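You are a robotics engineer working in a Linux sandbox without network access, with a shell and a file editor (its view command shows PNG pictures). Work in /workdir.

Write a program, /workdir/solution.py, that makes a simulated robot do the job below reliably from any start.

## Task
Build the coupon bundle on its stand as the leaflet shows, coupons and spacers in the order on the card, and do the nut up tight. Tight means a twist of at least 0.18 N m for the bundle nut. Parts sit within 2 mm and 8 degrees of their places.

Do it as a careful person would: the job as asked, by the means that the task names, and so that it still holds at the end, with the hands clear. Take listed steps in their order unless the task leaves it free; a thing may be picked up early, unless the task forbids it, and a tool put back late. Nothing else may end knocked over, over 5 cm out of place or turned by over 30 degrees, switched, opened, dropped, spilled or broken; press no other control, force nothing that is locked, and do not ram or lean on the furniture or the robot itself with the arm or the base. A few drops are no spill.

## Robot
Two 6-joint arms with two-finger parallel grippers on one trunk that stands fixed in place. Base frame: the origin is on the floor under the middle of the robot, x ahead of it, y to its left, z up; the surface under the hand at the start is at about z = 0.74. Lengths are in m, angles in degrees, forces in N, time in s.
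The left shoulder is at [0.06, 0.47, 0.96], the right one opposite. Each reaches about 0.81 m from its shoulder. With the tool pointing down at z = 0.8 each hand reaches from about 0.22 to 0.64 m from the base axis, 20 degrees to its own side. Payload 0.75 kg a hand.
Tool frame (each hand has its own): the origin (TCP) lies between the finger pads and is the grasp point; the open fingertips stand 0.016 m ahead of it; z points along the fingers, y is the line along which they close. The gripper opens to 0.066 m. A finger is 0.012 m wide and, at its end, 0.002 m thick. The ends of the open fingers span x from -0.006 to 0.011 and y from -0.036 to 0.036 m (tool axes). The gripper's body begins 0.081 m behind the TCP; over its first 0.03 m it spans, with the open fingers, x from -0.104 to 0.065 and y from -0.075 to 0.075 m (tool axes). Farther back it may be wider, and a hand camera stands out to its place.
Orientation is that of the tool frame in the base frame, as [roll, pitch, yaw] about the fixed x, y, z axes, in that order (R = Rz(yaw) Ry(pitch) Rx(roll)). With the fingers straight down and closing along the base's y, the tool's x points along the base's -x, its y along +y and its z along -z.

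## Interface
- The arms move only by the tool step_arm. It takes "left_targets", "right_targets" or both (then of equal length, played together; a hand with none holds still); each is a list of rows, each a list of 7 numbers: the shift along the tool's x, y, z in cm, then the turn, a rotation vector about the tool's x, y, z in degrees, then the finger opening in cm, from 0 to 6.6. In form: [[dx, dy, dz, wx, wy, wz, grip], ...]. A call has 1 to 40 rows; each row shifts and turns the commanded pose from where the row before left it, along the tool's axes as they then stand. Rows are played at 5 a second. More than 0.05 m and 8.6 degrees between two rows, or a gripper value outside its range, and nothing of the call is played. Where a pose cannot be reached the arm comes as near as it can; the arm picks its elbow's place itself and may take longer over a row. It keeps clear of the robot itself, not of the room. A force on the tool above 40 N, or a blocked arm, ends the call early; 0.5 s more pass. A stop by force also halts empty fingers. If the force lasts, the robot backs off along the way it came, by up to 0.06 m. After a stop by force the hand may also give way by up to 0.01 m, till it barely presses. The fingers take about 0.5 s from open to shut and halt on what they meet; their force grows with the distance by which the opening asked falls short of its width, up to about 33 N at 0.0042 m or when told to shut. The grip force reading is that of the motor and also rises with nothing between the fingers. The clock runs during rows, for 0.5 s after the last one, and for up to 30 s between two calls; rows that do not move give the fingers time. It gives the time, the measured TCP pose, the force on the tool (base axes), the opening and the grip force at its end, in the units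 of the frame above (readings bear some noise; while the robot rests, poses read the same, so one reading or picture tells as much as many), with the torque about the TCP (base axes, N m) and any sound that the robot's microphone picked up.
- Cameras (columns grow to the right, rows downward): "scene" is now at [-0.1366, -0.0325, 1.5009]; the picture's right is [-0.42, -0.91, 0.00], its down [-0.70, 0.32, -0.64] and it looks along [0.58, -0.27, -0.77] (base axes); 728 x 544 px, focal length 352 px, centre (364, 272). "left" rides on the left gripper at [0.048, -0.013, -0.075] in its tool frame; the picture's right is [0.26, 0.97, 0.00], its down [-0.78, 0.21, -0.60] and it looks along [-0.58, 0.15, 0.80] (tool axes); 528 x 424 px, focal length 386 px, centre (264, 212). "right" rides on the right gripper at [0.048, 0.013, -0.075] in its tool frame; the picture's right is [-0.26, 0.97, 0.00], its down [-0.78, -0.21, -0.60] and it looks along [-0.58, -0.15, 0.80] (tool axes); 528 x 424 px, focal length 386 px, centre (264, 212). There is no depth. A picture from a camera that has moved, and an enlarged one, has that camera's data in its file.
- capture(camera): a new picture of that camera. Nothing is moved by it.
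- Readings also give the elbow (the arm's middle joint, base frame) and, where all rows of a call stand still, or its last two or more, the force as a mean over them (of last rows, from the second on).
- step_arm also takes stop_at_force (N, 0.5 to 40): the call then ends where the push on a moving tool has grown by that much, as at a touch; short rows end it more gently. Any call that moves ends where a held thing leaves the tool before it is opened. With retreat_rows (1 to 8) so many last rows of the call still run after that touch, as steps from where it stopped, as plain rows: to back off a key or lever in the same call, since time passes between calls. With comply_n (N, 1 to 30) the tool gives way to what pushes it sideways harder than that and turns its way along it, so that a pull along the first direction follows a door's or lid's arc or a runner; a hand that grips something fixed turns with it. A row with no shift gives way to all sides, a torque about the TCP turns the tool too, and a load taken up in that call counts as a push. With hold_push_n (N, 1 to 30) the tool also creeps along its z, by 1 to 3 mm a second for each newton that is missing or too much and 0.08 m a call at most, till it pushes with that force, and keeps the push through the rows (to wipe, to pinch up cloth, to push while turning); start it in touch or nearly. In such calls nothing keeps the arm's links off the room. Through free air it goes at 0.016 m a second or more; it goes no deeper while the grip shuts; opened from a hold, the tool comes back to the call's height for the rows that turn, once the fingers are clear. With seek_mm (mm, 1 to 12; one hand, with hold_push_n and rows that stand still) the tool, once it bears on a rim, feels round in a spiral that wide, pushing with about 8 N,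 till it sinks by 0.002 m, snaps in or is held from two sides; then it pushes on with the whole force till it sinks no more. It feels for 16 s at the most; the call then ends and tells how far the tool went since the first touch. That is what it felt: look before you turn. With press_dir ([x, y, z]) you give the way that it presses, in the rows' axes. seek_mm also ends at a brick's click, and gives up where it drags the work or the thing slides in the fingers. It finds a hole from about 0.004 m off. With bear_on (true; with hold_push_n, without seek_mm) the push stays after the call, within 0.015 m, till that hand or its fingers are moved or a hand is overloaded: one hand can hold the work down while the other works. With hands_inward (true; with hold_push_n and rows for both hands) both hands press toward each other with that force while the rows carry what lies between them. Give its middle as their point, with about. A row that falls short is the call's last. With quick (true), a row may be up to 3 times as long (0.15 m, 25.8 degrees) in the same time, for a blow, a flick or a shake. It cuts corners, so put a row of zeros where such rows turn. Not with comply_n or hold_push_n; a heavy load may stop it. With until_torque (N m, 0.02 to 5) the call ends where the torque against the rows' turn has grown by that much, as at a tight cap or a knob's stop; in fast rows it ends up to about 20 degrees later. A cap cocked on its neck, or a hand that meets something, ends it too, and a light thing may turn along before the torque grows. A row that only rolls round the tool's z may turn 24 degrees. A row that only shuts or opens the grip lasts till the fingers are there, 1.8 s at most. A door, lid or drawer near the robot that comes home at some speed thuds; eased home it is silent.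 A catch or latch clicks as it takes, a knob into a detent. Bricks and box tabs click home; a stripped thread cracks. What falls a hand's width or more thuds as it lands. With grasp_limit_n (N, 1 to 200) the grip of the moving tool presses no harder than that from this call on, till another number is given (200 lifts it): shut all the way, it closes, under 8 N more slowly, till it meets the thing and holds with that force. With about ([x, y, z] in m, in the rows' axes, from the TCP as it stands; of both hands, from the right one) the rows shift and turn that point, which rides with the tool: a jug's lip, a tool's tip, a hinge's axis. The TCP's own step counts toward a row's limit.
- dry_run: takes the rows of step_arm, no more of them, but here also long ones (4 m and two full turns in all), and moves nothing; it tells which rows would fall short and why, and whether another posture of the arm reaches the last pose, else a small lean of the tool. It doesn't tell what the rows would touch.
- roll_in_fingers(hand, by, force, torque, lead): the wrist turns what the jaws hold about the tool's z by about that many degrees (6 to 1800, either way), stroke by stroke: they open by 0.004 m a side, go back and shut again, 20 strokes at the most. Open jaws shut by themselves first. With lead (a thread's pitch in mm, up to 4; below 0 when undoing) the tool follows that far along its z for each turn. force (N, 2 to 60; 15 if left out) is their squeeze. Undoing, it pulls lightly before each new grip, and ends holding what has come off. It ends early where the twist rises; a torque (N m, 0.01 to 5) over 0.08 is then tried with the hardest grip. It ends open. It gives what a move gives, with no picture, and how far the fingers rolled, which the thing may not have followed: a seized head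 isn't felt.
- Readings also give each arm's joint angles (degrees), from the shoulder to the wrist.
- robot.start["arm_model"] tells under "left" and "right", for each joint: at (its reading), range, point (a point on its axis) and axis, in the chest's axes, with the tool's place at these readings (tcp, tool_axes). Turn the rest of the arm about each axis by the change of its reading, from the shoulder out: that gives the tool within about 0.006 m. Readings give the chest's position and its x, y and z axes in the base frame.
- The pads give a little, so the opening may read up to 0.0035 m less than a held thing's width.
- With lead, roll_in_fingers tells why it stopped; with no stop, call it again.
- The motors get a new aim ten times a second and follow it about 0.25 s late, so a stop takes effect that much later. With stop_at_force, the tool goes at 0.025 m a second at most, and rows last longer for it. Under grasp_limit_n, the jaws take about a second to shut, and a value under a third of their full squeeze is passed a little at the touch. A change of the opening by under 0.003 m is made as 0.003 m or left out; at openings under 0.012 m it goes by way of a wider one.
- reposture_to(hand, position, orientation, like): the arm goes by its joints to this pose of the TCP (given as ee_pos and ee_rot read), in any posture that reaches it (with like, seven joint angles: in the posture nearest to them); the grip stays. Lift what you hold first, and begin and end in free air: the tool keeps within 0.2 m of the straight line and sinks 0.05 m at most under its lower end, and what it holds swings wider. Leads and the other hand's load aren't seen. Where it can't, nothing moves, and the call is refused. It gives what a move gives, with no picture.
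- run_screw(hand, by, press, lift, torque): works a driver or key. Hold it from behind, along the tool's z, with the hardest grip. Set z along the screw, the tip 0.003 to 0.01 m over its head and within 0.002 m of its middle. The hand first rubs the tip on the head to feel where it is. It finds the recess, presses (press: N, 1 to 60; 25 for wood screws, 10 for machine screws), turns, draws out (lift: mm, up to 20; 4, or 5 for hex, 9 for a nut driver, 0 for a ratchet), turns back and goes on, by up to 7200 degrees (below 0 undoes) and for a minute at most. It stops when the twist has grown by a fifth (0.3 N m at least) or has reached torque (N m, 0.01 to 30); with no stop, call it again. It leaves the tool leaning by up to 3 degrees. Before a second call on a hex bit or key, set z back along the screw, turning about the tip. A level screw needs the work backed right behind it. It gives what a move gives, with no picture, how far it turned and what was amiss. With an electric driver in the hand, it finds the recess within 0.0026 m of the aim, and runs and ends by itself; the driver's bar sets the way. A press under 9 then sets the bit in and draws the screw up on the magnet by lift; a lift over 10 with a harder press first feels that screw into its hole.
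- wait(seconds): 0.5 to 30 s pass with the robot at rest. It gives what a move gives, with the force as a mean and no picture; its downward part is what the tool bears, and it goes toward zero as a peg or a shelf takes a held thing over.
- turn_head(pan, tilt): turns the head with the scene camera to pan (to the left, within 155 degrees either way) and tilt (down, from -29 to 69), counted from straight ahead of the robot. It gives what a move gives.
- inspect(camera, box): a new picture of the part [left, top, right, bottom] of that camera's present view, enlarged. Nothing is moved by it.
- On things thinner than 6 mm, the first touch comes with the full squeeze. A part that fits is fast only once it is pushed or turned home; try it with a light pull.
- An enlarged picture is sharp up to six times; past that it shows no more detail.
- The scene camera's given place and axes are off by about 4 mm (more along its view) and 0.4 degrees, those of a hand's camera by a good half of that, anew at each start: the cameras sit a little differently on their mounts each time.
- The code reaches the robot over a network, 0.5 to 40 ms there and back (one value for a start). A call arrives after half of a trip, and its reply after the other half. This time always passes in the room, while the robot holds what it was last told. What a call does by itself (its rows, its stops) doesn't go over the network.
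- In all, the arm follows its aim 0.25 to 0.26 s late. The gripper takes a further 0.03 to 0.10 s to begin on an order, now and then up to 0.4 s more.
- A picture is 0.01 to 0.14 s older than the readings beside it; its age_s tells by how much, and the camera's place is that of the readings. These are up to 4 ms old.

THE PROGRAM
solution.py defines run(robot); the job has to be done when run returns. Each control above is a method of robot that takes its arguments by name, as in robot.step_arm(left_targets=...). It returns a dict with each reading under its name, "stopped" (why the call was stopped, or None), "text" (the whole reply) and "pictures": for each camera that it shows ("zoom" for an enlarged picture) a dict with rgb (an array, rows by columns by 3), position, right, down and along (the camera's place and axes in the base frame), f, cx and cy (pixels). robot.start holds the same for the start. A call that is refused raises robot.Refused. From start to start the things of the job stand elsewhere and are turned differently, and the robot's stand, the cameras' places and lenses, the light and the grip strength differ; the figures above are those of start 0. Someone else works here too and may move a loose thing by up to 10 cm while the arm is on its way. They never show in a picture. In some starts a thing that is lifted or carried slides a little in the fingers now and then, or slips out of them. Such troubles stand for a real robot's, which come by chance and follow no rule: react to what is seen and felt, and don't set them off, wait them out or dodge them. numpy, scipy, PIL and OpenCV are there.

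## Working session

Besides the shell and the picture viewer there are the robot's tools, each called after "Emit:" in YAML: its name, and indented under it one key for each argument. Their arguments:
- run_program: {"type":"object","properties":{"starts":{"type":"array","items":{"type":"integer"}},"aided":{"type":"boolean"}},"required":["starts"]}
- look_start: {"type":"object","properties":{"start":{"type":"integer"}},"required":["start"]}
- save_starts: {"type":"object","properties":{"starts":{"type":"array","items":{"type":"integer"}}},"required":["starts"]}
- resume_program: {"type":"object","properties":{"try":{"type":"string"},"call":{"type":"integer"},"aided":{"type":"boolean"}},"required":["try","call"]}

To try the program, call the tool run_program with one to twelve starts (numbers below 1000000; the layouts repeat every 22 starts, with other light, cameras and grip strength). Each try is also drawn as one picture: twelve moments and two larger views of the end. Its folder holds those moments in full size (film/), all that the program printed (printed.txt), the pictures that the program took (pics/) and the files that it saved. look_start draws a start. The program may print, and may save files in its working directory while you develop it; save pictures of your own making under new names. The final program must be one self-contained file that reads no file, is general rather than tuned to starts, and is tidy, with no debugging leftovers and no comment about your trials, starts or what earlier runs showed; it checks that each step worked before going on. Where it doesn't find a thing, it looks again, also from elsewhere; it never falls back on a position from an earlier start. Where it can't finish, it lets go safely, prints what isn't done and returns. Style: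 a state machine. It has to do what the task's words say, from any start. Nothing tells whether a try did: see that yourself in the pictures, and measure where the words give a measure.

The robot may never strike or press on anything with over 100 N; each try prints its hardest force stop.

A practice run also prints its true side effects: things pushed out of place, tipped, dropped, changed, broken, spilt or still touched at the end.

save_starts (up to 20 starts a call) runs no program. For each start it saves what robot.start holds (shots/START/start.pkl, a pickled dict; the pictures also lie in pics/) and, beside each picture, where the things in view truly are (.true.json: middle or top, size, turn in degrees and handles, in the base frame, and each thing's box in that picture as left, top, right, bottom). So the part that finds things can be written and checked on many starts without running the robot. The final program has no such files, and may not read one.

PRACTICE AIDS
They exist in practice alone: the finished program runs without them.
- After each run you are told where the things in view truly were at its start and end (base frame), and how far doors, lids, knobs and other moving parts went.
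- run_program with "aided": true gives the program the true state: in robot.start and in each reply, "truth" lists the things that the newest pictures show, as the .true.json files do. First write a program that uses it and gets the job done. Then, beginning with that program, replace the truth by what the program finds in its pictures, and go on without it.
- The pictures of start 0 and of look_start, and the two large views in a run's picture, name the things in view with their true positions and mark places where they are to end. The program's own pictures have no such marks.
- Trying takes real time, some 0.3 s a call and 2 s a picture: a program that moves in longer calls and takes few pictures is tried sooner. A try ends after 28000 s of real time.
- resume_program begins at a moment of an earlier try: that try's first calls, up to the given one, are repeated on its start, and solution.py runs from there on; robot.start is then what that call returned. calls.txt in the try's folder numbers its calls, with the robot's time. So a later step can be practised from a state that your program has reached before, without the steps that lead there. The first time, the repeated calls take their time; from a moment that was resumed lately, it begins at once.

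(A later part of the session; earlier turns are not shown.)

```bash
cd /workdir; sed -n 1,330p src/h_job.py
```

```text
# ---------------------------------------------------------------- the job

SEEN = 0.5
STAND_MASS, PART_MASS = 0.64, 0.017
MOST_SETBACKS = 8
TROUBLES = (Setback, ValueError, cv2.error)   # the last two come from fits to pictures that show too little
THREAD_START, PITCH = 107 * MM, 1 * MM   # the height at which the nut meets the thread, and its advance in a turn
STROKE, NUT_OPENING = 300, 36 * MM
SNUG, TIGHT = 0.15, 0.29                 # N m beyond the twist of the freely running nut; the task asks for 0.18


class Job:
    """A state machine: each state is a method that returns the next one, or raises a Setback."""

    def __init__(self, robot):
        self.link = Link(robot)
        self.arms = [Arm(self.link, side) for side in ('left', 'right')]
        self.layout = Layout()
        self.setbacks = []            # since a part was last put on the stand
        self.planner = Planner(self.arms, self.layout, self.setbacks)
        self.order = None
        self.bias = np.zeros(2)       # from where the head's camera shows things to where the hands find them
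        self.stand_shown = None       # where the head's camera shows the stand, till it is moved
        self.places = []              # all places at which the stand has stood
        self.ready = False            # whether the stand is between the arms and both have seen it there
        self.part = self.grasp = None
        self.held = None              # the pose in the tool of what was gripped, till it is let go
        self.missed = []              # places at which a hand did not find a part
        self.nut_height = None        # how high the nut is, once it is on the stud
        self.free_twists = [0.05]     # what the wrist reads while the nut runs freely
        self.tight = False
        self.attempts = self.pushes = 0

    def run(self):
        state = self.prepare
        while state:
            try:
                state = state()
            except TROUBLES as setback:
                self.setbacks.append(setback)
                state = self.recover if len(self.setbacks) <= MOST_SETBACKS else self.give_up

    @property
    def arm(self):
        return self.grasp.arm

    @property
    def wanted(self):
        return (self.order + ['nut'])[len(self.layout.stack)]

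    @property
    def may_stay(self):
        """Whether the stand can stay where it is. With parts on it, it is carried only as a last resort, with the nut never."""
        x, y, _ = self.layout.stand[:3, 3]
        well_placed = 0.235 < x < 0.35 and abs(y) < 0.075 and abs(wrap(yaw_of(self.layout.stand) + 90)) < 12
        if is_askew(self.places[-1]):
            return False
        return well_placed or self.nut_height is not None or bool(self.layout.stack or self.pushes) and len(self.setbacks) < 6

    # ------------------------------------------------ moving

    def park(self, but=None):
        for arm in self.arms:
            if arm is not but and apart(arm.pose, arm.rest) > 0.05:
                arm.opening = WIDE
                arm.travel(arm.rest, self.layout.obstacles(), speed=0.22)

    def above(self, height):
        """The tool's pose that holds the part on the stud's axis, at a height over the stand's underside."""
        return self.layout.stand @ shift(0, 0, height) @ inv(self.held)

    def held_height(self):
        return (self.arm.pose @ self.held)[2, 3] - self.layout.stand[2, 3]

    def withdraw(self, arm):
        """Takes a hand straight up, if it is near the stud till it is over that."""
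        tool, height = arm.pose, TABLE + (0.06 if self.held is None else 0.045)
        if self.layout.stand is not None and apart(tool, self.layout.stand) < 0.1:
            height = TABLE + STAND.height + 0.04
        if tool[2, 3] < height:
            arm.line(arm.within_reach(shift(0, 0, height - tool[2, 3]) @ tool), 0.07, free=False)

    def let_go(self, opening):
        self.held = None
        self.arm.lead.load = 0.0
        self.arm.set_fingers(opening)
        self.withdraw(self.arm)

    def put_down(self, tool):
        """Sets the held part down with the tool at a pose, or as near above it as the table allows."""
        arm, part = self.arm, self.part
        corners = np.vstack([gripper(round(arm.width / MM)).corners, apply(self.held, part.shape.corners)])
        tool = shift(0, 0, max(TABLE - apply(tool, corners)[:, 2].min(), 0) + 0.5 * MM) @ tool
        arm.travel(arm.within_reach(shift(0, 0, 0.02) @ tool), self.layout.obstacles() + self.layout.trays, (part.shape, self.held))
        arm.line(tool, 0.03)
        arm.settle(tool, (5 * MM, 1.5 * MM), tries=1)
        part.pose, part.examined = upright(*(tool @ self.held)[:3, 3], yaw_of(tool @ self.held)), False
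        self.layout.parts.append(part)
        self.part = None
        self.let_go(self.grasp.opening)

    def carry_stand(self, goal):
        """Swings the raised stand to a place and sets it down."""
        arm, tool = self.arm, goal @ inv(self.held)
        arm.trace(arm.arc(arm.pose, arm.raised(tool, CARRY_HEIGHT)), 0.09)
        arm.line(shift(0, 0, 0.008) @ tool, 0.04)
        arm.line(shift(0, 0, -2 * MM) @ tool, 0.015)
        arm.lead.load = 0.0
        arm.line(tool, 0.02, free=False)
        self.layout.stand = upright(*(arm.pose @ self.held)[:2, 3], TABLE, yaw_of(arm.pose @ self.held))
        self.places.append(self.layout.stand)
        self.stand_shown, self.ready = None, False
        self.let_go(self.grasp.opening)
        arm.set_fingers(WIDE)

    def pass_sleeve(self, height):
        """Lowers the held part to a height, if it can. Where the sleeve's top edge catches it, it tries again a little aside."""
        arm, outward = self.arm, turn('z', self.arm.bearing(self.layout.stand))
        for attempt, aim in enumerate(((-0.5, 0, 0), (-1.5, 0, 0), (-0.8, 1.2, 0), (-0.8, -1.2, 0), (0.8, 0, 0))):
            aside = shift(apply(outward, aim) * MM)
            if attempt:
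                arm.line(aside @ self.above(SLEEVE + 4 * MM), 0.025, free=False)
            arm.line(aside @ self.above(height), 0.025, free=False)
            if self.held_height() < height + 3.3 * MM:
                return True
        arm.line(self.above(SLEEVE + MM), 0.025, free=False)
        return False

    def nut_tool(self, yaw):
        """The tool's pose round the nut on the stud, with the fingertips clear of the guide rods."""
        return upright(*self.layout.stand[:2, 3], TABLE + self.nut_height + 6 * MM, yaw) @ DOWN @ shift(0, 0, -16 * MM)

    def grip_nut(self, wrist_angle):
        """Takes a fresh hold of the nut on the stud, with the wrist turned back to an angle."""
        arm, stand = self.arm, self.layout.stand
        arm.set_fingers(NUT_OPENING)
        arm.settle(self.nut_tool(yaw_of(arm.pose @ DOWN)), (2.5 * MM, 2 * MM), tries=2)
        arm.roll(wrist_angle - arm.wrist_angle)
        nut = stand @ shift(0, 0, self.nut_height)
        view = arm.look(surroundings(NUT, nut, 9 * MM))
        fit = locate(view, NUT, [nut], 8 * MM, (5, 5, 0.5, 1, 1, 1))
        if fit.score < 0.4:
            raise Setback('the nut is not between the fingers')
        top = apply(fit.pose, NUT.height * UP)
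        self.layout.stand = upright(*view.at_height(view.pixels(top), TABLE + self.nut_height + NUT.height)[:2], stand[2, 3], yaw_of(stand))
        arm.settle(self.nut_tool(yaw_of(arm.pose @ DOWN)), (1.2 * MM, 1.5 * MM))
        arm.set_fingers(0)
        if not 22 * MM < arm.width < 27 * MM:
            raise Setback('the nut was missed')

    # ------------------------------------------------ looking

    def correct_bias(self):
        if self.stand_shown is not None:
            offset = self.layout.stand[:2, 3] - self.stand_shown - self.bias
            self.bias += offset
            self.layout.slide(offset)

    def viewpoints(self, arm, target, height, ways):
        """Brings a hand's camera to look at a point from each of some (yaw, lean) in turn."""
        self.park(but=arm)
        for yaw, lean in ways:
            goal = viewpoint(target, arm.bearing(shift(target)) + yaw, lean, height)
            if strain(arm, [goal]) < STRAINED and self.layout.has_room(goal, WIDE, 0.02, None):
                arm.opening = WIDE
                arm.travel(goal, self.layout.obstacles())
                yield goal

    def find_stand(self, view, shape, doubt):
        """Fits the stand, allowing for a doubt of some millimetres in its place."""
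        guess = self.layout.stand
        if doubt <= 8:
            return locate(view, shape, [guess], doubt * MM, (10, 10, 3, 1, 1, 5))
        steps = (-doubt / 7, 0, doubt / 7)
        guesses = [guess @ shift(0, 0, 2 * z * MM) @ turn('xyz', (a, b, c)) for a, b, c, z in itertools.product(steps, repeat=4)]
        return locate(view, shape, guesses, doubt * MM, (10, 10, 10, 3, 3, 5), 6)

    def sight_stand(self, arm, count):
        """Looks at the stand from several sides, which also shows how the arm's joints are off."""
        layout, seen = self.layout, 0
        ways = ((0, 10), (65, 10), (110, 0), (-65, 10), (0, 30), (-110, 0), (30, 22), (-30, 22), (0, 20), (20, 36), (-20, 36))
        for _ in self.viewpoints(arm, layout.stand[:3, 3] + 0.06 * UP, 0.11, ways):
            doubt = (28, 16, 10)[min(seen, 2)]
            fit = self.find_stand(arm.look(surroundings(STAND, layout.stand, doubt * MM)), layout.bundle, doubt)
            if fit.score > SEEN:
                arm.sightings.append((arm.joints - arm.offsets, inv(arm.pose) @ fit.pose, len(self.places) - 1))
                layout.stand = calibrate_joints(self.arms, self.places)
                seen += 1
            if seen == count:
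                break
        if seen < 2:
            raise Setback('the stand is not where it was seen')
        self.correct_bias()

    def find_part(self):
        """Fits the chosen part, first as lying level, then as lying upside down, leaning on something or on its side."""
        part, shape, radius = self.part, self.part.shape, (16 + 6 * self.misses(self.part)) * MM
        view = self.arm.look(surroundings(shape, part.pose, radius + MM), [(self.layout.bundle, self.layout.stand)])
        level = [upright(*part.pose[:2, 3], TABLE + height, yaw_of(part.pose)) for height in (0, TRAY if part.round else RIBS)]
        fit = locate(view, shape, [part.pose] if part.examined else level, radius, (10, 10, 3, 1.5, 1.5, 5), 4)
        if shape is NUT and not part.examined:
            heads = [frame @ shift(0, 0, shape.height) @ turn('x', 180) for frame in level]
            fit = max(fit, locate(view, shape, heads, radius, (10, 10, 3, 1.5, 1.5, 5), 4), key=lambda entry: entry.score)
        if fit.score < 0.62 and not part.examined:
            tilts, middle = ((20, 40, 60, 90), TABLE + shape.radius) if part.round else ((10, 22), TABLE + RIBS)
            tilts += (140, 160) * (shape is NUT)
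            tilted = [upright(*part.pose[:2, 3], middle, yaw_of(part.pose) + way) @ turn('x', tilt) @ turn('z', -way) @ shift(0, 0, -shape.height / 2)
                      for tilt in tilts for way in range(0, 360, 20 if part.round else 45)]
            other = locate(view, shape, tilted, radius, (10, 10, 4, 12, 12, 8), 8)
            fit = other if other.score > fit.score + 0.08 and other.support > fit.support else fit
        if fit.score < 0.45 or apply(fit.pose, shape.corners)[:, 2].min() < TABLE - 6 * MM:
            self.missed.append(part.pose.copy())
            raise Setback(f'the {part.name} is not where it was seen')
        if tilt_of(fit.pose) < 6:
            return upright(*fit.pose[:3, 3], yaw_of(fit.pose))
        if part.round and not part.examined:
            return fit.pose @ turn('z', np.degrees(np.arctan2(-fit.pose[2, 0], fit.pose[2, 1])))
        return fit.pose

    def find_held(self):
        """Measures how the part lies in the fingers."""
        arm, shape = self.arm, self.part.shape
        view = arm.look(surroundings(shape, arm.pose @ self.held, 7 * MM)).within(arm.pose)
        swings = [shift(self.held[:3, 3]) @ turn('y', angle) @ pose(self.held[:3, :3]) for angle in (0, -10, 10)]
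        fit = locate(view, shape, swings, 6 * MM, (3, 0.4, 3, 1.5, 6, 1.5))
        if fit.score < 0.4:
            raise Setback(f'the {self.part.name} is not seen in the fingers')
        self.held = fit.pose

    def find_on_stud(self, shape, heights):
        """The height at which a part is on the stud, looked for near some heights, or None."""
        arm, layout = self.arm, self.layout
        yaw = wrap(yaw_of(arm.pose @ DOWN) - arm.bearing(layout.stand)).clip(-100, 100)
        target, ways = layout.stand[:3, 3] + (heights[0] + 0.01) * UP, [(yaw, 15), (yaw / 3, 25), (-yaw / 2, 10)]
        for _ in self.viewpoints(arm, target, 0.14 - heights[0] / 2, ways):
            view = arm.look(surroundings(STAND, layout.stand, 8 * MM))
            stand = self.find_stand(view, loaded_stand(layout.shapes + (shape,)), 8)
            if stand.score > 0.45:
                layout.stand = under_tip(stand.pose)
            view.blockers.append((Shape(STAND.solids[1:], 2), stand.pose))
            fit = locate(view, shape, [stand.pose @ shift(0, 0, height) for height in heights], 2 * MM, (1, 1, 2, 2, 2, 4))
            eye, found = apply(inv(stand.pose), view.eye), inv(stand.pose) @ fit.pose
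            ray = found[:3, 3] - eye
            nearest = eye - ray * (eye[:2] @ ray[:2]) / (ray[:2] @ ray[:2])
            if stand.score > 0.35 and fit.score > 0.45 and norm(nearest[:2]) < 1.8 * MM and norm(difference(found, np.eye(4))[3:]) < np.radians(8):
                return nearest[2]
        return None

    def take_in(self, overview):
        """Notes the parts that the head's camera shows. Known ones stay only where it cannot see."""
        layout, back = self.layout, shift(*-self.bias, 0)
        hidden = overview.hidden([(layout.bundle, back @ layout.stand)])
        parts = overview.parts([(shape, back @ frame) for shape, frame in layout.trays], hidden)
        for part in parts:
            part.pose[:2, 3] += self.bias
        unseen = [part for part in layout.parts if not part.doubtful and hidden[overview.cell(apply(back, part.pose[:3, 3]))]]
        layout.parts = unseen + [part for part in parts if all(apart(part.pose, other.pose) > 0.015 for other in unseen)]

    def spot_wanted(self, arm):
        """Notes any new part of the wanted kind that a hand's camera shows."""
        layout = self.layout
        overview = Overview([arm.look(blockers=layout.firm(STAND))], whole=False)
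        hidden = overview.hidden([(layout.bundle, layout.stand)] + [(part.shape, part.pose) for part in layout.parts if not part.doubtful])
        for part in overview.parts(layout.trays, hidden):
            known = [other for other in layout.parts if apart(other.pose, part.pose) < 0.015 and (other.doubtful or other.name == part.name)]
            news = all(other.doubtful and (not part.doubtful or other.name != part.name) for other in known)
            if part.name == self.wanted and news and layout.in_front(part.pose[:3, 3], 0):
                layout.parts = [other for other in layout.parts if other not in known] + [part]

    def misses(self, part):
        return sum(apart(part.pose, place) < 0.02 for place in self.missed)

    def candidates(self):
        """The parts of the wanted kind, the surest first."""
        parts = [part for part in self.layout.parts if part.name == self.wanted and self.misses(part) < 3]
        return sorted(parts, key=lambda part: (self.misses(part), part.doubtful, apart(part.pose, self.layout.stand)))

    # ------------------------------------------------ states: getting ready

    def prepare(self):
        for arm in self.arms:
            arm.calibrate_camera()
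        return self.read_order

    def read_order(self):
        self.park()
        for pan, tilt in ((-5, 43), (20, 35), (-25, 35)):
            self.link.call('turn_head', pan=pan, tilt=tilt)
            whole = View(self.link.picture('scene'))
            for y in (0.22, 0.45, -0.1, -0.45):
                corners = [(0.75, y + side, z) for side in (-0.37, 0.37) for z in (TABLE, TABLE + 0.28)]
                self.order = read_card(View(self.link.picture('scene', window(whole, corners))))
                if self.order:
                    return self.survey
        raise Setback('the card cannot be read')

    def survey(self):
        """Finds everything on the table with the head's camera."""
        layout = self.layout
        self.park()
        self.link.call('turn_head', pan=-5 + 3 * (len(self.setbacks) % 3), tilt=43)
        whole = View(self.link.picture('scene'))
        tiles = [[(x + a, y + b, TABLE) for a in (-0.17, 0.17) for b in (-0.18, 0.18)] for x in (0.36, 0.65) for y in (0.36, 0.02, -0.32, -0.62)]
        overview = Overview([View(self.link.picture('scene', window(whole, tile))) for tile in tiles], whole=True)
        expected = [] if layout.stand is None else [shift(*-self.bias, 0) @ set_down(layout.stand)]
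        fit = overview.stand(layout.bundle, expected, fallen=bool(expected) and not self.ready)
        if fit.score < 0.38:
            raise Setback('the stand is not found')
        self.stand_shown, stand = fit.pose[:2, 3], shift(*self.bias, 0) @ fit.pose
        if self.ready and apart(stand, layout.stand) < 0.012 and abs(wrap(yaw_of(stand) - yaw_of(layout.stand))) < 5:
            self.bias = layout.stand[:2, 3] - self.stand_shown
        else:
            layout.stand, self.ready = stand, False
            self.places.append(stand)
        layout.trays = [(shape, shift(*self.bias, 0) @ frame) for shape, frame in overview.trays()]
        layout.back = overview.back() + self.bias
        self.take_in(overview)
        return self.choose if self.ready and self.may_stay else self.fetch_stand

    def fetch_stand(self):
        """Brings the stand to where both arms can work on it, or a stage nearer to there."""
        layout = self.layout
        if self.may_stay:
            return self.meet_stand
        self.part, self.grasp = None, self.planner.carrying()
        if not self.grasp:
            raise Setback('there is no way to bring the stand between the arms')
        arm = self.arm
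```

```bash
cd /workdir; sed -n 331,604p src/h_job.py; cat tools/build.py
```

```text
        self.sight_stand(arm, 3)
        tool = self.grasp.tool(layout.stand)
        arm.travel(arm.within_reach(self.grasp.outlook(layout.stand)), layout.obstacles())
        arm.opening = self.grasp.opening
        arm.line(tool @ shift(0, 0, -0.02))
        arm.line(tool)
        arm.settle(tool, (1.5 * MM, 2 * MM))
        arm.set_fingers(0)
        if not 2 * MM < arm.width < 8 * MM:
            raise Setback('the stud was missed')
        self.held, layout.stand = inv(arm.pose) @ layout.stand, set_down(layout.stand)
        arm.lead.load = STAND_MASS + PART_MASS * len(layout.stack)
        arm.line(arm.raised(self.grasp.tool(layout.stand), CARRY_HEIGHT), 0.04)
        if self.held_height() < 0.025:
            arm.line(arm.raised(arm.pose, CARRY_HEIGHT - self.held_height()), 0.04)
        if self.held_height() < 0.022:
            raise Setback('the stand cannot be lifted')
        self.carry_stand(self.grasp.goal)
        return self.fetch_stand

    def meet_stand(self):
        """Lets both arms see the stand at its work spot, the nearer one first."""
        for arm in sorted(self.arms, key=lambda arm: apart(arm.pose, self.layout.stand)):
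            self.sight_stand(arm, int(np.clip(7 - len(arm.sightings), 2, 5)))
        self.ready = True
        return self.survey if self.stand_shown is None else self.choose

    # ------------------------------------------------ states: one part

    def choose(self):
        if self.nut_height is not None:
            return self.check_nut
        for part in self.candidates():
            grasp, sure = self.planner.taking(part)
            if grasp:
                self.part, self.grasp, self.attempts = part, grasp, 0
                part.doubtful |= not sure
                return self.examine
        blocked = any(not part.doubtful and apart(part.pose, self.layout.stand) < 0.13 for part in self.candidates())
        return self.make_room if blocked else self.look_around

    def look_around(self):
        """Searches the table with the hands' cameras, beginning round the stand."""
        if not self.setbacks:
            raise Setback(f'no {self.wanted} is found')
        layout, known = self.layout, self.candidates()
        stops = [(arm, layout.stand[:3, 3], yaw) for arm in self.arms for yaw in (0, 90, -90)]
        stops += [(self.arms[y < 0], np.array([x, y, TABLE]), 0) for y in (0.12, 0.35, -0.12, -0.35, -0.58) for x in (0.36, 0.58)]
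        for arm, target, yaw in stops:
            for _ in self.viewpoints(arm, target, 0.2, [(yaw, -10)]):
                self.spot_wanted(arm)
                if any(part not in known and not part.doubtful for part in self.candidates()):
                    return self.choose
        return self.choose if len(self.candidates()) > len(known) else self.make_room

    def make_room(self):
        """Pushes the stand aside, since it may hide the wanted part or be in the hand's way."""
        layout, grasp = self.layout, self.planner.pushing(self.candidates())
        if not grasp or self.pushes == 2:
            raise Setback(f'no {self.wanted} is found within reach')
        self.part, self.grasp, self.pushes, arm = None, grasp, self.pushes + 1, grasp.arm
        self.park(but=arm)
        arm.travel(grasp.outlook(layout.stand), layout.obstacles())
        arm.opening = grasp.opening
        arm.line(grasp.tool(layout.stand), 0.04)
        layout.stand = grasp.goal
        arm.line(grasp.tool(grasp.goal), 0.03, free=False)
        arm.line(grasp.outlook(grasp.goal), 0.05, free=False)
        self.ready = False
        return self.survey

    def examine(self):
        """Looks at the chosen part from close by, and plans anew if it lies otherwise than thought."""
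        part, arm = self.part, self.arm
        self.park(but=arm)
        arm.opening = WIDE
        arm.travel(self.grasp.outlook(part.pose), self.layout.obstacles())
        found = self.find_part()
        change = difference(found, part.pose)
        self.layout.slide(change[:2], found[:2, 3])
        otherwise = part.doubtful or abs(change[2]) > 3 * MM or norm(change[3:]) > np.radians(8)
        first, part.pose, part.examined = not part.examined, found, True
        return self.choose if first and otherwise else self.pick

    def pick(self):
        part, grasp, arm = self.part, self.grasp, self.arm
        tool = grasp.tool(part.pose)
        span = np.ptp(apply(inv(grasp.grip), part.shape.corners)[:, 1])
        arm.opening = grasp.opening
        arm.line(shift(0, 0, 0.016) @ tool)
        arm.settle(shift(0, 0, 0.016) @ tool, (1.5 * MM, 4 * MM))
        arm.line(tool, 0.04)
        arm.settle(tool, (1.8 * MM, MM), tries=2)
        if not arm.settle(tool, (4 * MM, 4 * MM), tries=2):
            raise Setback(f'the hand does not get down to the {part.name}')
        arm.set_fingers(span - 8 * MM)
        if not -4.5 * MM < arm.width - span < 0.5 * MM:
            raise Setback(f'the {part.name} was missed, or gripped with something else')
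        self.held = inv(grasp.grip)
        self.held[[0, 2], 3] = (inv(arm.pose) @ part.pose @ grasp.twin)[[0, 2], 3]
        self.layout.parts.remove(part)
        self.withdraw(arm)
        return self.align if grasp.goal is None else self.relay

    def relay(self):
        """Puts the part down where it can be taken the right way."""
        self.find_held()
        self.put_down(self.grasp.goal @ inv(self.held))
        return self.choose

    def align(self):
        """Measures the part in the fingers and the stud below it."""
        arm, layout, part = self.arm, self.layout, self.part
        self.withdraw(arm)
        arm.travel(stud_outlook(layout.stand, self.above(STAND.height)), layout.obstacles() + layout.trays, (part.shape, self.held))
        self.find_held()
        for doubt in (8, 20):
            upper = [layout.stand[:3, 3] + (x, y, z) for x, y in circle(40 + doubt, 0, count=8)[:, :2] for z in (0.07, 0.12)]
            fit = self.find_stand(arm.look(np.array(upper), [(part.shape, arm.pose @ self.held)]), layout.bundle, doubt)
            if fit.score > 0.45:
                layout.stand = under_tip(fit.pose)
                return self.thread
        raise Setback('the stand is not where it was seen')

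    def thread(self):
        """Brings the part's hole over the stud's tip and lowers it."""
        arm, hover = self.arm, self.above(STAND.height + 4 * MM)
        arm.line(shift(0, 0, 6 * MM) @ hover, 0.05)
        arm.line(hover, 0.03)
        arm.settle(hover, (0.8 * MM, 2 * MM), self.held[:3, 3])
        arm.line(self.above(STAND.height - 7 * MM), 0.02, free=False)
        if self.held_height() < STAND.height - 3.5 * MM:
            return self.start_nut if self.part.shape is NUT else self.lower
        self.attempts += 1
        if self.attempts > 3:
            raise Setback(f'the {self.part.name} does not go on the stud')
        return self.align

    def lower(self):
        """Takes the part down the stud as far as there is room for the hand, and lets go."""
        arm, layout = self.arm, self.layout
        opening = min(arm.width + 9 * MM, WIDE)
        lowest, hand = STAND.height - 8 * MM, gripper(round(opening / MM))
        while lowest > layout.stack_height + 3 * MM and clearance(hand, self.above(lowest - MM), layout.obstacles()) > 2 * MM:
            lowest -= MM
        if self.pass_sleeve(max(lowest, SLEEVE - 6 * MM)) and lowest < SLEEVE - 6 * MM:
            arm.line(self.above(lowest), 0.04, free=False)
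        self.let_go(opening)
        self.attempts = 0
        return self.check

    def check(self):
        """Looks whether the part lies on top of the stack."""
        layout, part = self.layout, self.part
        height = self.find_on_stud(part.shape, [layout.stack_height])
        if height is not None and abs(height - layout.stack_height) < 3 * MM:
            layout.stack.append(part)
            self.part, self.pushes = None, 0
            self.setbacks.clear()
            return self.choose
        self.attempts += 1
        if self.attempts > 2:
            raise Setback(f'the {part.name} is not in its place on the stand')
        return self.nudge

    def nudge(self):
        """Rubs a part that may hang on the sleeve's top edge off it, with a fingertip on each side of the stud."""
        arm, layout, shape = self.arm, self.layout, self.part.shape
        opening = (11 if self.part.round else 30) * MM
        tool = layout.stand @ self.grasp.grip
        tips = apply(tool, gripper(round(opening / MM)).corners)[:, 2].min() - layout.stand[2, 3]
        hover, low = (shift(0, 0, height - tips) @ tool for height in (STAND.height + 8 * MM, SLEEVE + shape.height - 3.5 * MM))
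        arm.travel(hover, layout.obstacles())
        arm.set_fingers(opening)
        arm.settle(hover, (MM, 2 * MM))
        arm.line(low, 0.02, free=False)
        arm.trace([shift(point) @ low for point in np.tile(circle(1.5, 0, count=8), (2, 1))] + [low], 0.006, free=False)
        self.let_go(opening + 6 * MM)
        return self.check

    # ------------------------------------------------ states: the nut

    def start_nut(self):
        """Lowers the nut till it rests on the thread."""
        self.arm.line(self.above(THREAD_START - MM), 0.015, free=False)
        self.part = self.held = None
        self.nut_height, self.attempts = THREAD_START, 0
        return self.run_down

    def run_down(self):
        """One stroke of the wrist. A light push keeps the stand from turning along."""
        arm = self.arm
        self.attempts += 1
        if self.attempts > 13:
            raise Setback('the nut does not come down')
        self.grip_nut(-STROKE / 2)
        arm.press(0.5)
        runs_free = arm.roll(STROKE, 60, until_torque=SNUG)
        self.free_twists += [arm.twist] * runs_free
        arm.press(0)
        self.nut_height = max(self.nut_height - PITCH * STROKE / 360, self.layout.stack_height)
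        return self.run_down if runs_free else self.tighten

    def tighten(self):
        """Turns the nut on in small steps till the wrist feels enough twist, pushing harder if the stand turns along."""
        arm, free_twist = self.arm, np.median(self.free_twists)
        for push in (0.5, 0.7, 0.9):
            self.grip_nut(-60)
            arm.press(push)
            twists, lowest = [0.0], arm.pose[2, 3] - 2.5 * MM
            while not self.tight and len(twists) < 20 and arm.pose[2, 3] > lowest:
                arm.roll(4)
                twists.append(arm.twist - free_twist)
                self.tight = min(twists[-2:]) > TIGHT and arm.pose[2, 3] > lowest
            arm.press(0)
            if self.tight:
                self.let_go(NUT_OPENING)
                return self.check_nut
            if max(twists) < SNUG:
                break
        return self.run_down

    def check_nut(self):
        """Looks how far down the stud the nut is, and goes back to it unless it is seated and tight."""
        layout, seat = self.layout, self.layout.stack_height
        height = self.nut_height = self.find_on_stud(NUT, np.arange(seat, THREAD_START + 2 * MM, 2 * MM))
        if height is None:
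            self.part, self.tight = None, False
            raise Setback('the nut is not on the stud')
        if self.tight and height < seat + 2.5 * MM:
            return self.park
        self.tight, self.attempts = False, 0
        tool = self.nut_tool(self.arm.bearing(layout.stand))
        self.arm.travel(shift(0, 0, 0.03) @ tool, layout.obstacles())
        self.arm.line(tool, 0.04)
        return self.run_down

    # ------------------------------------------------ states: trouble

    def free_hands(self):
        """Puts back what a hand still holds and gets it clear. Tells whether a part was lost from it."""
        gripped = self.held is not None
        if self.grasp and self.arm.lead.load < 0:
            self.arm.press(0)
        if gripped and self.arm.width > self.arm.opening + 2.5 * MM:
            if self.part:
                self.withdraw(self.arm)
                self.put_down(self.grasp.tool(self.part.pose))
            else:
                self.carry_stand(self.layout.stand)
            return False
        if self.grasp and self.arm.opening < WIDE:
            self.let_go(min(self.arm.width + 16 * MM, WIDE))
        for arm in self.arms:
            self.withdraw(arm)
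        return gripped and self.part is not None

    def recover(self):
        if self.free_hands() and apart(self.arm.pose, self.layout.stand) < 0.05:
            self.attempts = 0
            return self.check_nut if self.part.shape is NUT else self.check
        self.part = None
        return self.survey if self.order else self.read_order

    def give_up(self):
        for step in (self.free_hands, self.free_hands, lambda: self.grasp and self.let_go(WIDE), self.park):
            with contextlib.suppress(*TROUBLES):
                step()
        missing = (self.order or [])[len(self.layout.stack):]
        print(f'Not done: {self.setbacks[-1]}. Not on the stand: {", ".join(missing) or "-"}. The nut is not known to be tight.')


def run(robot):
    Job(robot).run()
import sys,glob
src=''.join(open(f).read() for f in sorted(glob.glob('/workdir/src/[a-y]_*.py')))
for extra in sys.argv[1:]: src+='\n\n'+open(f'/workdir/tools/{extra}.py').read()
compile(src,'solution.py','exec'); open('/workdir/solution.py','w').write(src); print(len(src.splitlines()),'lines')
```

```bash
cd /workdir; ls runs/037_start247; for d in runs/037_start*; do echo == $d; grep -n -i "roll" $d/notes.txt | tail -4; done; grep -n -i -B12 -A14 "nut was missed" runs/037_start247/notes.txt | cut -c1-220
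```

```text
calls.txt
check.pkl
film
film.png
fits.pkl
notes.txt
pics
printed.txt
rec.pkl
solution.py
== runs/037_start232
404: 973.0 #559    roll 4 True j6 -29.0 F [0.8, -1.0, 9.8] Mz 0.29 w 0.0231
405: 973.7 #560    roll 4 True j6 -24.8 F [1.7, 0.4, 10.3] Mz 0.31 w 0.0231
406: 974.4 #561    roll 4 True j6 -20.9 F [2.1, 0.7, 9.0] Mz 0.35 w 0.0231
407: 975.1 #562    roll 4 True j6 -17.0 F [2.0, 0.4, 10.5] Mz 0.42 w 0.0231
== runs/037_start233
379: 890.9 #476    roll 300 False j6 -68.0 F [-1.1, -0.8, 0.4] Mz -0.22 w 0.0231
385: 903.1 #489    roll 4 True j6 -58.1 F [-3.5, -2.2, 10.9] Mz 0.28 w 0.0237
386: 903.8 #490    roll 4 True j6 -53.9 F [-2.0, -2.5, 13.0] Mz 0.38 w 0.0237
387: 904.6 #491    roll 4 True j6 -50.1 F [-2.2, -4.1, 13.4] Mz 0.41 w 0.0237
== runs/037_start234
426:1039.9 #584    roll 4 True j6 -28.8 F [1.2, 0.2, 5.0] Mz 0.33 w 0.023
427:1040.6 #585    roll 4 True j6 -24.8 F [0.4, 1.1, 7.2] Mz 0.29 w 0.023
428:1041.3 #586    roll 4 True j6 -20.8 F [0.4, 0.5, 8.2] Mz 0.38 w 0.023
429:1042.0 #587    roll 4 True j6 -17.2 F [1.6, 0.2, 7.1] Mz 0.39 w 0.023
== runs/037_start235
408: 991.2 #545    roll 4 True j6 -49.1 F [0.5, -0.3, 10.5] Mz 0.29 w 0.023
409: 991.9 #546    roll 4 True j6 -45.2 F [1.0, -1.1, 9.3] Mz 0.3 w 0.023
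410: 992.6 #547    roll 4 True j6 -41.1 F [0.3, 0.2, 10.0] Mz 0.34 w 0.023
411: 993.3 #548    roll 4 True j6 -37.5 F [1.0, -2.0, 9.1] Mz 0.41 w 0.023
== runs/037_start236
395: 937.2 #500    roll 4 True j6 -54.2 F [-0.6, -1.7, 3.2] Mz 0.28 w 0.0246
396: 937.9 #501    roll 4 True j6 -50.2 F [0.0, -2.0, 3.1] Mz 0.33 w 0.0246
397: 938.6 #502    roll 4 True j6 -46.4 F [-1.1, -1.3, 4.3] Mz 0.41 w 0.0246
398: 939.4 #503    roll 4 True j6 -42.2 F [-1.4, -1.3, 3.9] Mz 0.4 w 0.0246
== runs/037_start237
447:1037.2 #554    roll 4 True j6 -54.1 F [-0.5, -2.9, 5.6] Mz 0.26 w 0.0231
448:1038.0 #555    roll 4 True j6 -49.7 F [-0.5, -1.4, 4.3] Mz 0.28 w 0.023
449:1038.8 #556    roll 4 True j6 -46.3 F [-1.1, -2.5, 5.5] Mz 0.33 w 0.023
450:1039.5 #557    roll 4 True j6 -42.0 F [-0.1, 0.2, 5.0] Mz 0.39 w 0.023
== runs/037_start238
400: 970.8 #548    roll 4 True j6 -50.6 F [-0.3, -0.8, 7.2] Mz 0.28 w 0.0233
401: 971.5 #549    roll 4 True j6 -46.8 F [-0.6, 1.5, 8.9] Mz 0.3 w 0.0233
402: 972.2 #550    roll 4 True j6 -42.6 F [0.9, -0.1, 8.0] Mz 0.34 w 0.0233
403: 972.9 #551    roll 4 True j6 -38.7 F [-0.2, -2.2, 5.7] Mz 0.4 w 0.0233
== runs/037_start239
454:1086.2 #618    roll 4 True j6 -36.5 F [-0.3, 1.3, 10.9] Mz 0.32 w 0.0232
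455:1087.0 #619    roll 4 True j6 -32.7 F [-0.4, 2.2, 11.1] Mz 0.32 w 0.0232
456:1087.7 #620    roll 4 True j6 -28.4 F [-0.8, 1.4, 10.6] Mz 0.36 w 0.0233
457:1088.4 #621    roll 4 True j6 -24.9 F [-0.7, 0.3, 13.8] Mz 0.4 w 0.0233
== runs/037_start240
416:1011.6 #533    roll 300 True j6 151.3 F [0.0, -1.7, 10.9] Mz 0.03 w 0.0232
422:1022.3 #540    roll 300 False j6 -52.7 F [0.0, -0.3, -2.4] Mz 0.0 w 0.0239
428:1034.2 #553    roll 4 True j6 -57.1 F [-2.3, -5.6, 13.0] Mz 0.34 w 0.0232
429:1035.0 #554    roll 4 True j6 -53.1 F [-3.2, -5.4, 11.0] Mz 0.36 w 0.0232
== runs/037_start241
424:1032.5 #534    roll 4 True j6 -49.8 F [0.7, -2.7, 3.7] Mz 0.28 w 0.0244
425:1033.3 #535    roll 4 True j6 -46.1 F [0.5, -2.3, 3.7] Mz 0.35 w 0.0244
426:1034.0 #536    roll 4 True j6 -41.9 F [1.0, -2.4, 4.2] Mz 0.38 w 0.0244
427:1034.7 #537    roll 4 True j6 -38.1 F [0.5, -3.0, 3.6] Mz 0.38 w 0.0246
== runs/037_start247
432:1040.2 #584    roll 4 True j6 -53.2 F [-1.4, -2.6, 8.7] Mz 0.06 w 0.0233
433:1041.1 #585    roll 4 True j6 -49.4 F [-0.1, -1.2, 8.2] Mz 0.25 w 0.0231
434:1041.8 #586    roll 4 True j6 -45.7 F [1.4, -1.8, 8.6] Mz 0.38 w 0.0231
435:1042.5 #587    roll 4 True j6 -41.6 F [1.3, -1.3, 9.2] Mz 0.38 w 0.0231
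== runs/037_start250
390: 943.3 #523    roll 4 True j6 -49.6 F [-1.4, -3.3, 11.4] Mz 0.17 w 0.0232
391: 944.0 #524    roll 4 True j6 -45.8 F [-0.3, -2.2, 11.1] Mz 0.33 w 0.0229
392: 944.7 #525    roll 4 True j6 -41.9 F [-1.7, -1.4, 10.9] Mz 0.36 w 0.0229
393: 945.4 #526    roll 4 True j6 -38.0 F [-0.9, -3.5, 11.0] Mz 0.34 w 0.0229
400- 952.0 #523    fingers right 0 24.4
401- 958.9 #525    roll 300 True j6 150.6 F [-1.7, 1.3, 2.1] Mz 0.04 w 0.0241
402- 960.0 #526 run_down 
403- 961.1 #527    settle right True 0 [1.4 1.6 0.9]
404- 964.5 #529    fit grip_nut<run_down NUT 0.59 247 [-0.3 -0.6  0.1 -0.2 -0.3 -0.2]
405- 965.8 #530    settle right True 1 [-0.2 -1.  -0.6]
406- 966.9 #531    fingers right 0 24.8
407- 970.9 #533    roll 300 False j6 -41.4 F [0.2, 2.3, 0.0] Mz -0.13 w 0.0248
408- 972.0 #534 tighten 
409- 975.0 #537    settle right False 2 [ 2.2 -0.2  5.7]
410- 975.8 #539    fit grip_nut<tighten NUT 0.71 244 [-1.   0.9  0.5 -0.  -0.1  0.6]
411- 980.8 #544    settle right False 5 [2.  1.2 8.7]
412: 982.0 #545 SETBACK the nut was missed
413- 982.0 #545 recover 
414- 984.4 #547 survey 
415- 990.8 #559     0 parts [] stand [0.283, -0.002] -91 bias [ 3.51 -1.43]
416- 990.8 #559 choose 
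417- 990.8 #559 check_nut 
418-1009.5 #561    fit find_stand<find_on_stud bundle 0.55 1262 [ 1.5 -0.7  0.9  0.1  0.2  1.1]
419-1009.5 #561    fit find_on_stud<check_nut NUT 0.76 240 [-0.9  0.3  0.5 -0.1  0.3 -0.1]
420-1019.2 #563 run_down 
421-1021.3 #565    settle right True 1 [ 0.3 -0.6  0.5]
422-1023.4 #567    fit grip_nut<run_down NUT 0.61 248 [-1.5  0.7  0.3 -0.  -0.1 -0.2]
423-1024.7 #568    settle right True 1 [-0.  -0.8  0.3]
424-1025.9 #569    fingers right 0 24.4
425-1028.1 #571    roll 300 False j6 -134.9 F [0.9, 0.7, 0.7] Mz 0.05 w 0.0235
426-1029.2 #572 tighten 
```

```bash
cd /workdir; cat tools/rec.py; cat tools/record.py; python3 tools/rec.py 037_start247 966 985 | cut -c1-260
```

```text
exec(open('/workdir/tools/dev.py').read())
def loadrec(run):
    start,log=pickle.load(open(f'/workdir/runs/{run}/rec.pkl','rb'))
    fs=iter([f for f in sorted(glob.glob(f'/workdir/runs/{run}/pics/*.png'),key=lambda f:int(os.path.basename(f).split('_')[0])) if not os.path.basename(f).startswith('000')])
    for name,kw,r in log:
        if isinstance(r,dict):
            for c,p in r['pictures'].items(): p['file']=next(fs)
    return start,log
if __name__=='__main__' and len(sys.argv)>3 and sys.argv[0].endswith('rec.py'):
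    start,log=loadrec(sys.argv[1])
    for i,(name,kw,r) in enumerate(log):
        if isinstance(r,str): print(i,name,r); continue
        if 'time' in r and float(sys.argv[2])<=r['time']<=float(sys.argv[3]):
            h='left' if 'left_targets' in kw or kw.get('hand')=='left' else 'right'
            if h+'_ee_pos' in r: print(i+1,r['time'],name,h[0],len(kw.get(h+'_targets',[])),r[h+'_ee_pos'],r[h+'_ee_rot'],'F',r[h+'_contact_force'],'M',r[h+'_moment'],r[h+'_gripper_width'],r[h+'_grasp_force'],r['stopped'] or '',[l for l in r['text'].split('\n') if not l.startswith(('left_','right_','time','chest','head','truth'))] if len(sys.argv)>4 else '')
            else: print(i+1,r['time'],name,[p['file'].split('/')[-1] for p in r['pictures'].values()])
import pickle, traceback, time, sys, io, base64, zlib
np.set_printoptions(suppress=True, linewidth=200, precision=2)
SHAPES={k:v for k,v in list(globals().items()) if isinstance(v,Shape)}
NAMES={id(v):k for k,v in SHAPES.items()}
class Recorder:
    def __init__(s, robot): s.r=robot; s.start=robot.start; s.Refused=robot.Refused; s.log=[]; s.t=robot.start.get('time',0); s.pics=0
    def __getattr__(s, name):
        def call(**kw):
            try: r=getattr(s.r,name)(**kw)
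            except s.r.Refused as e:
                s.log.append((name,kw,str(e))); raise
            s.t=r.get('time',s.t); s.pics+=len(r.get('pictures',{}))
            s.log.append((name,kw,{**r,'pictures':{c:{k:v for k,v in p.items() if k!='rgb'} for c,p in r.get('pictures',{}).items()}})); return r
        return call
def _solid(c,b): return Solid(c,bore=b/MM)
class Dump(pickle.Pickler):
    def reducer_override(s,o):
        if isinstance(o,Shape): return Shape,(o.solids,o.spacing/MM,o.rims,o.holes)
        if isinstance(o,Solid): return _solid,(o.corners,o.bore)
        return NotImplemented
    def persistent_id(s,o):
        if o is _solid: return 'class _solid'
        if id(o) in NAMES: return NAMES[id(o)]
        if isinstance(o,Recorder): return 'robot'
        if isinstance(o,type) and globals().get(o.__name__) is o and o.__name__ in OURS: return 'class '+o.__name__
        if isinstance(o,np.ndarray) and o.ndim==3 and o.shape[0]>200: return 'image'
class Load(pickle.Unpickler):
    def persistent_load(s,k): return REC[0] if k=='robot' else globals()[k[6:]] if k.startswith('class ') else SHAPES.get(k)
OURS=('Arm','Link','Lead','Chain','View','Layout','Planner','Thing','Grasp','Setback','Shape','Solid')
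REC=[None]; NOTES=[]; CHECK=[]; FITS=[]; RESUME=None
def note(*w): NOTES.append(f'{REC[0].t:6.1f} #{len(REC[0].log)} '+' '.join(str(x) for x in w))
mmdeg=lambda d:(np.asarray(d)*np.repeat([1000,57.3],3)).round(1)
_locate=locate
def locate(view,shape,guesses,*a,**k):
    f=_locate(view,shape,guesses,*a,**k); fr=sys._getframe(1); by=fr.f_code.co_name+'<'+fr.f_back.f_code.co_name
    g=min(guesses,key=lambda g:norm(mmdeg(difference(f.pose,g))))
    if 'self' in fr.f_locals and not isinstance(fr.f_locals['self'],Overview):
        note('   fit',by,NAMES.get(id(shape),'bundle'),round(f.score,2),f.count,mmdeg(difference(f.pose,g)))
        FITS.append(dict(t=REC[0].t,call=len(REC[0].log),by=by,shape=shape,guesses=guesses[:1] if len(guesses)>4 else guesses,args=a,pose=f.pose,score=f.score,camera=view.camera,blockers=list(view.blockers)))
    return f
_settle=Arm.settle
def settle(s,goal,tol,point=(0,0,0),tries=5):
    n=len(REC[0].log); ok=_settle(s,goal,tol,point,tries); note('   settle',s.side,ok,len(REC[0].log)-n,((apply(s.pose,point)-apply(goal,point))*1000).round(1)); return ok
Arm.settle=settle
_fingers=Arm.set_fingers
def set_fingers(s,o):
    _fingers(s,o)
    if abs(s.width-s.opening)>.002: note('   fingers',s.side,round(o*1000,1),round(s.width*1000,1))
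Arm.set_fingers=set_fingers
_hh=Job.held_height
def held_height(s):
    h=_hh(s); note('   height',mmdeg(difference(s.arm.pose@s.held,s.layout.stand))); return h
Job.held_height=held_height
_roll=Arm.roll
def roll(s,d,*a,**k):
    ok=_roll(s,d,*a,**k)
    if s.opening==0: note('   roll',round(d),ok,'j6',s.wrist_angle,'F',s.reading('contact_force'),'Mz',s.reading('moment')[2],'w',s.width)
    return ok
Arm.roll=roll
def watch(name):
    f=getattr(Job,name)
    def state(s):
        try:
            b=io.BytesIO(); Dump(b).dump({k:v for k,v in s.__dict__.items() if k!='prepare'}); CHECK.append((len(REC[0].log),name,b.getvalue()))
        except Exception as e: note('nodump',repr(e))
        extra=''
        if name in('examine',): g=s.grasp; extra=f'{s.part.name} {g.arm.side} {s.part.pose[:3,3].round(3).tolist()} lean {-np.degrees(np.arcsin(g.grip[2,0])):.0f} cost {g.cost:.1f} '+('relay' if g.goal is not None else '')
        note(name,extra)
        try: r=f(s)
        except Setback as e: note('SETBACK',e); print(f'{REC[0].t:.0f} {name}: {str(e)[:110]}'); raise
        except Exception: note('ERROR',traceback.format_exc()); print(traceback.format_exc()[-500:]); raise
        if name=='survey': note('   ',len(s.layout.parts),'parts',[p.name for p in s.layout.parts if p.doubtful],'stand',s.layout.stand[:2,3].round(3).tolist(),round(yaw_of(s.layout.stand)),'bias',s.bias*1000)
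        if name in('fetch_stand','meet_stand'): note('   stand',s.layout.stand[:2,3].round(3).tolist(),round(yaw_of(s.layout.stand)),*[np.degrees(a.offsets).round(1) for a in s.arms])
        return r
    setattr(Job,name,state)
_names=list(Job.__dict__)
for _n in _names[_names.index('prepare'):]:
    if callable(Job.__dict__[_n]) and _n not in('free_hands',) and Job.__dict__[_n].__code__.co_argcount==1: watch(_n)
def run(robot):
    REC[0]=rec=Recorder(robot); t0=time.process_time(); t1=time.time(); job=None
    try:
        if RESUME:
            job=Job.__new__(Job); job.__dict__.update(Load(io.BytesIO(zlib.decompress(base64.b64decode(RESUME[1])))).load()); job.prepare=getattr(job,RESUME[0])
            for k,v in EXTRA.items(): job.__dict__.setdefault(k,v)
            job.planner.setbacks=job.setbacks
        else: job=Job(rec)
        job.run()
    except Exception: print(traceback.format_exc()[-900:])
    print('stack',job and len(job.layout.stack),'cpu',round(time.process_time()-t0),'wall',round(time.time()-t1))
    open('notes.txt','w').write('\n'.join(NOTES)+'\n')
    pickle.dump((rec.start,rec.log),open('rec.pkl','wb')); pickle.dump(CHECK,open('check.pkl','wb'))
    with open('fits.pkl','wb') as f: Dump(f).dump(FITS)
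EXTRA=dict(pushes=0,nut_height=None,tight=False,free_twists=[0.05])
531 966.9 step_arm r 2 [0.2808, 0.0027, 0.8634] [-178.3, -1.2, 33.2] F [2.0, 4.3, -0.3] M [-0.11, -0.03, 0.0] 0.0248 32.1  
532 968.1 step_arm r 3 [0.2808, 0.003, 0.8632] [-178.3, -1.4, 33.1] F [1.7, 1.5, 11.0] M [-0.16, -0.02, 0.02] 0.0248 32.4  
533 970.9 step_arm r 26 [0.2808, 0.0045, 0.8629] [-179.0, 2.3, -74.1] F [0.2, 2.3, 0.0] M [-0.2, 0.3, -0.13] 0.0248 32.7 stopped in row 10 (right hand): the torque grew by the amount asked; the commanded pose is now the measured one 
534 972.0 step_arm r 3 [0.2799, 0.0051, 0.8628] [-178.8, 2.3, -73.5] F [-0.7, 2.1, -6.3] M [0.06, 0.13, -0.09] 0.0248 31.4  
535 973.2 step_arm r 2 [0.2816, 0.0073, 0.8685] [-178.0, 3.0, -73.3] F [1.2, 2.4, -0.1] M [-0.03, 0.01, -0.05] 0.0357 0.1  
536 974.1 step_arm r 2 [0.2856, 0.0047, 0.8724] [-178.2, 2.5, -72.3] F [-1.1, -2.6, -0.4] M [0.03, -0.06, -0.01] 0.0357 0.1  
537 975.0 step_arm r 2 [0.284, 0.0031, 0.869] [-178.5, 2.3, -72.4] F [0.8, 0.4, 1.3] M [-0.03, -0.03, 0.03] 0.0357 0.1  
538 975.8 step_arm r 1 [0.2827, 0.0025, 0.8676] [-178.3, 1.6, -56.3] F [-0.2, -0.8, 0.4] M [0.04, 0.0, -0.02] 0.0357 0.0  
540 977.1 step_arm r 2 [0.2826, 0.0049, 0.8666] [-178.2, 1.6, -55.7] F [-0.8, -3.2, -0.7] M [0.0, 0.02, 0.0] 0.0357 0.1  
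541 978.0 step_arm r 2 [0.2826, 0.0051, 0.8666] [-178.2, 1.6, -55.7] F [-1.8, -1.7, 0.4] M [-0.02, -0.05, -0.06] 0.0357 0.0  
542 979.0 step_arm r 2 [0.2814, 0.0056, 0.8646] [-178.3, 1.5, -55.6] F [-0.8, -2.8, -0.2] M [0.02, 0.01, 0.03] 0.0357 0.0  
543 979.9 step_arm r 2 [0.2823, 0.0056, 0.8624] [-178.6, 1.4, -55.7] F [-0.7, -1.8, 0.4] M [-0.02, 0.02, 0.04] 0.0357 0.0  
544 980.8 step_arm r 2 [0.2826, 0.0058, 0.8721] [-177.8, 1.9, -55.8] F [1.3, 3.9, 0.3] M [-0.05, 0.02, 0.03] 0.0357 0.0  
545 982.0 step_arm r 2 [0.2825, 0.0056, 0.8768] [-177.6, 2.0, -56.0] F [0.3, -0.3, -0.8] M [0.03, -0.05, -0.01] 0.0 24.8  
546 983.1 step_arm r 2 [0.2823, 0.0065, 0.877] [-177.5, 2.3, -56.0] F [0.6, 2.2, 0.2] M [-0.01, 0.0, -0.01] 0.016 0.1  
547 984.4 step_arm r 4 [0.2835, 0.0069, 0.9018] [-176.8, 2.5, -55.9] F [-0.5, 0.3, -1.4] M [-0.02, -0.03, 0.03] 0.016 0.1  
```

```bash
cd /workdir; grep -h -A8 "tighten" runs/037_start*/notes.txt runs/032_start*/notes.txt | grep -E "settle|tighten $" | cut -c1-100 | head -100
```

```text
 958.5 #541 tighten 
 961.2 #544    settle right False 2 [-0.1  2.5  8.4]
 965.0 #549    settle right True 3 [0.2 0.4 1.5]
 892.0 #477 tighten 
 895.1 #480    settle right False 2 [ 1.8  2.9 10.9]
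 900.0 #486    settle right True 4 [ 0.4 -0.1 -0.2]
1025.0 #566 tighten 
1026.1 #567    settle right True 0 [ 0.9 -1.1 -1.5]
1031.7 #574    settle right False 5 [0.5 1.9 6.5]
 979.0 #531 tighten 
 981.9 #534    settle right False 2 [2.8 3.6 7. ]
 986.7 #540    settle right True 4 [ 0.2 -0.2  0.3]
 931.2 #493 tighten 
 932.4 #494    settle right True 0 [ 0.9 -0.1 -0.6]
 933.1 #496    settle right True 0 [ 0.8  0.5 -0.6]
1026.2 #542 tighten 
1027.5 #543    settle right True 0 [ 0.7 -0.2  0.6]
1033.4 #550    settle right False 5 [0.3 0.3 2.3]
 957.6 #533 tighten 
 960.6 #536    settle right False 2 [0.6 2.8 5.4]
 966.4 #543    settle right False 5 [ 0.1 -0.7  2.2]
1072.6 #602 tighten 
1075.6 #605    settle left False 2 [ 0.8 -2.  10.1]
1079.5 #610    settle left True 3 [ 0.1 -0.9  1.5]
1023.4 #541 tighten 
1026.4 #544    settle right False 2 [ 1.6  3.1 10. ]
1031.2 #550    settle right True 4 [0.7 0.9 0.5]
1025.8 #526 tighten 
1027.0 #527    settle left True 0 [ 1.2 -0.6  0.8]
1027.7 #529    settle left True 0 [ 0.1 -0.6  0.9]
 972.0 #534 tighten 
 975.0 #537    settle right False 2 [ 2.2 -0.2  5.7]
 980.8 #544    settle right False 5 [2.  1.2 8.7]
1029.2 #572 tighten 
1030.2 #573    settle right True 0 [-1.  0. -0.]
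1036.5 #580    settle right False 5 [0.  0.6 2.8]
 929.9 #508 tighten 
 932.9 #511    settle right False 2 [1.3 1.7 6.9]
 938.7 #518    settle right False 5 [0.6 1.4 1.5]
1083.4 #599 tighten 
1084.5 #600    settle right True 0 [1.2 2.  0.8]
1090.1 #607    settle right False 5 [-0.1  1.5  2.4]
1013.5 #532 tighten 
1016.5 #535    settle right False 2 [1.3 1.4 3.2]
1022.2 #542    settle right False 5 [1.1 0.4 2.2]
 917.7 #528 tighten 
 920.5 #531    settle right False 2 [ 0.4  3.5 10.3]
 925.2 #537    settle right True 4 [-0.  -0.6 -0. ]
 984.2 #551 tighten 
 985.4 #552    settle right True 0 [-0.9 -0.1  1.3]
 991.1 #559    settle right False 5 [-1.   1.  -0.8]
1490.7 #775 tighten 
1493.7 #778    settle left False 2 [ 0.5 -2.4  4.6]
1499.5 #785    settle left True 5 [ 0.3 -0.9 -0.1]
 912.9 #496 tighten 
 914.5 #497    settle right True 0 [ 1.1 -1.   1.6]
 920.4 #504    settle right False 5 [0.5 0.  1.5]
 857.1 #469 tighten 
 858.3 #470    settle right True 0 [0.7 2.  0.1]
 864.2 #477    settle right True 5 [0.  0.3 0.4]
1225.7 #601 tighten 
1226.8 #602    settle right True 0 [ 0.4  0.4 -1.5]
1232.9 #609    settle right False 5 [1.1 0.6 1.8]
1158.3 #616 tighten 
1161.2 #619    settle right False 2 [ 0.8  1.9 11.5]
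1166.0 #625    settle right True 4 [0.8 0.2 1. ]
1083.6 #618 tighten 
1086.6 #621    settle right False 2 [3.5 2.7 9. ]
1092.2 #628    settle right True 5 [ 0.1 -1.  -0.6]
 888.5 #486 tighten 
 891.4 #489    settle left False 2 [ 3.4 -3.4  8.5]
 897.2 #496    settle left False 5 [ 0.9 -1.9  2.5]
```

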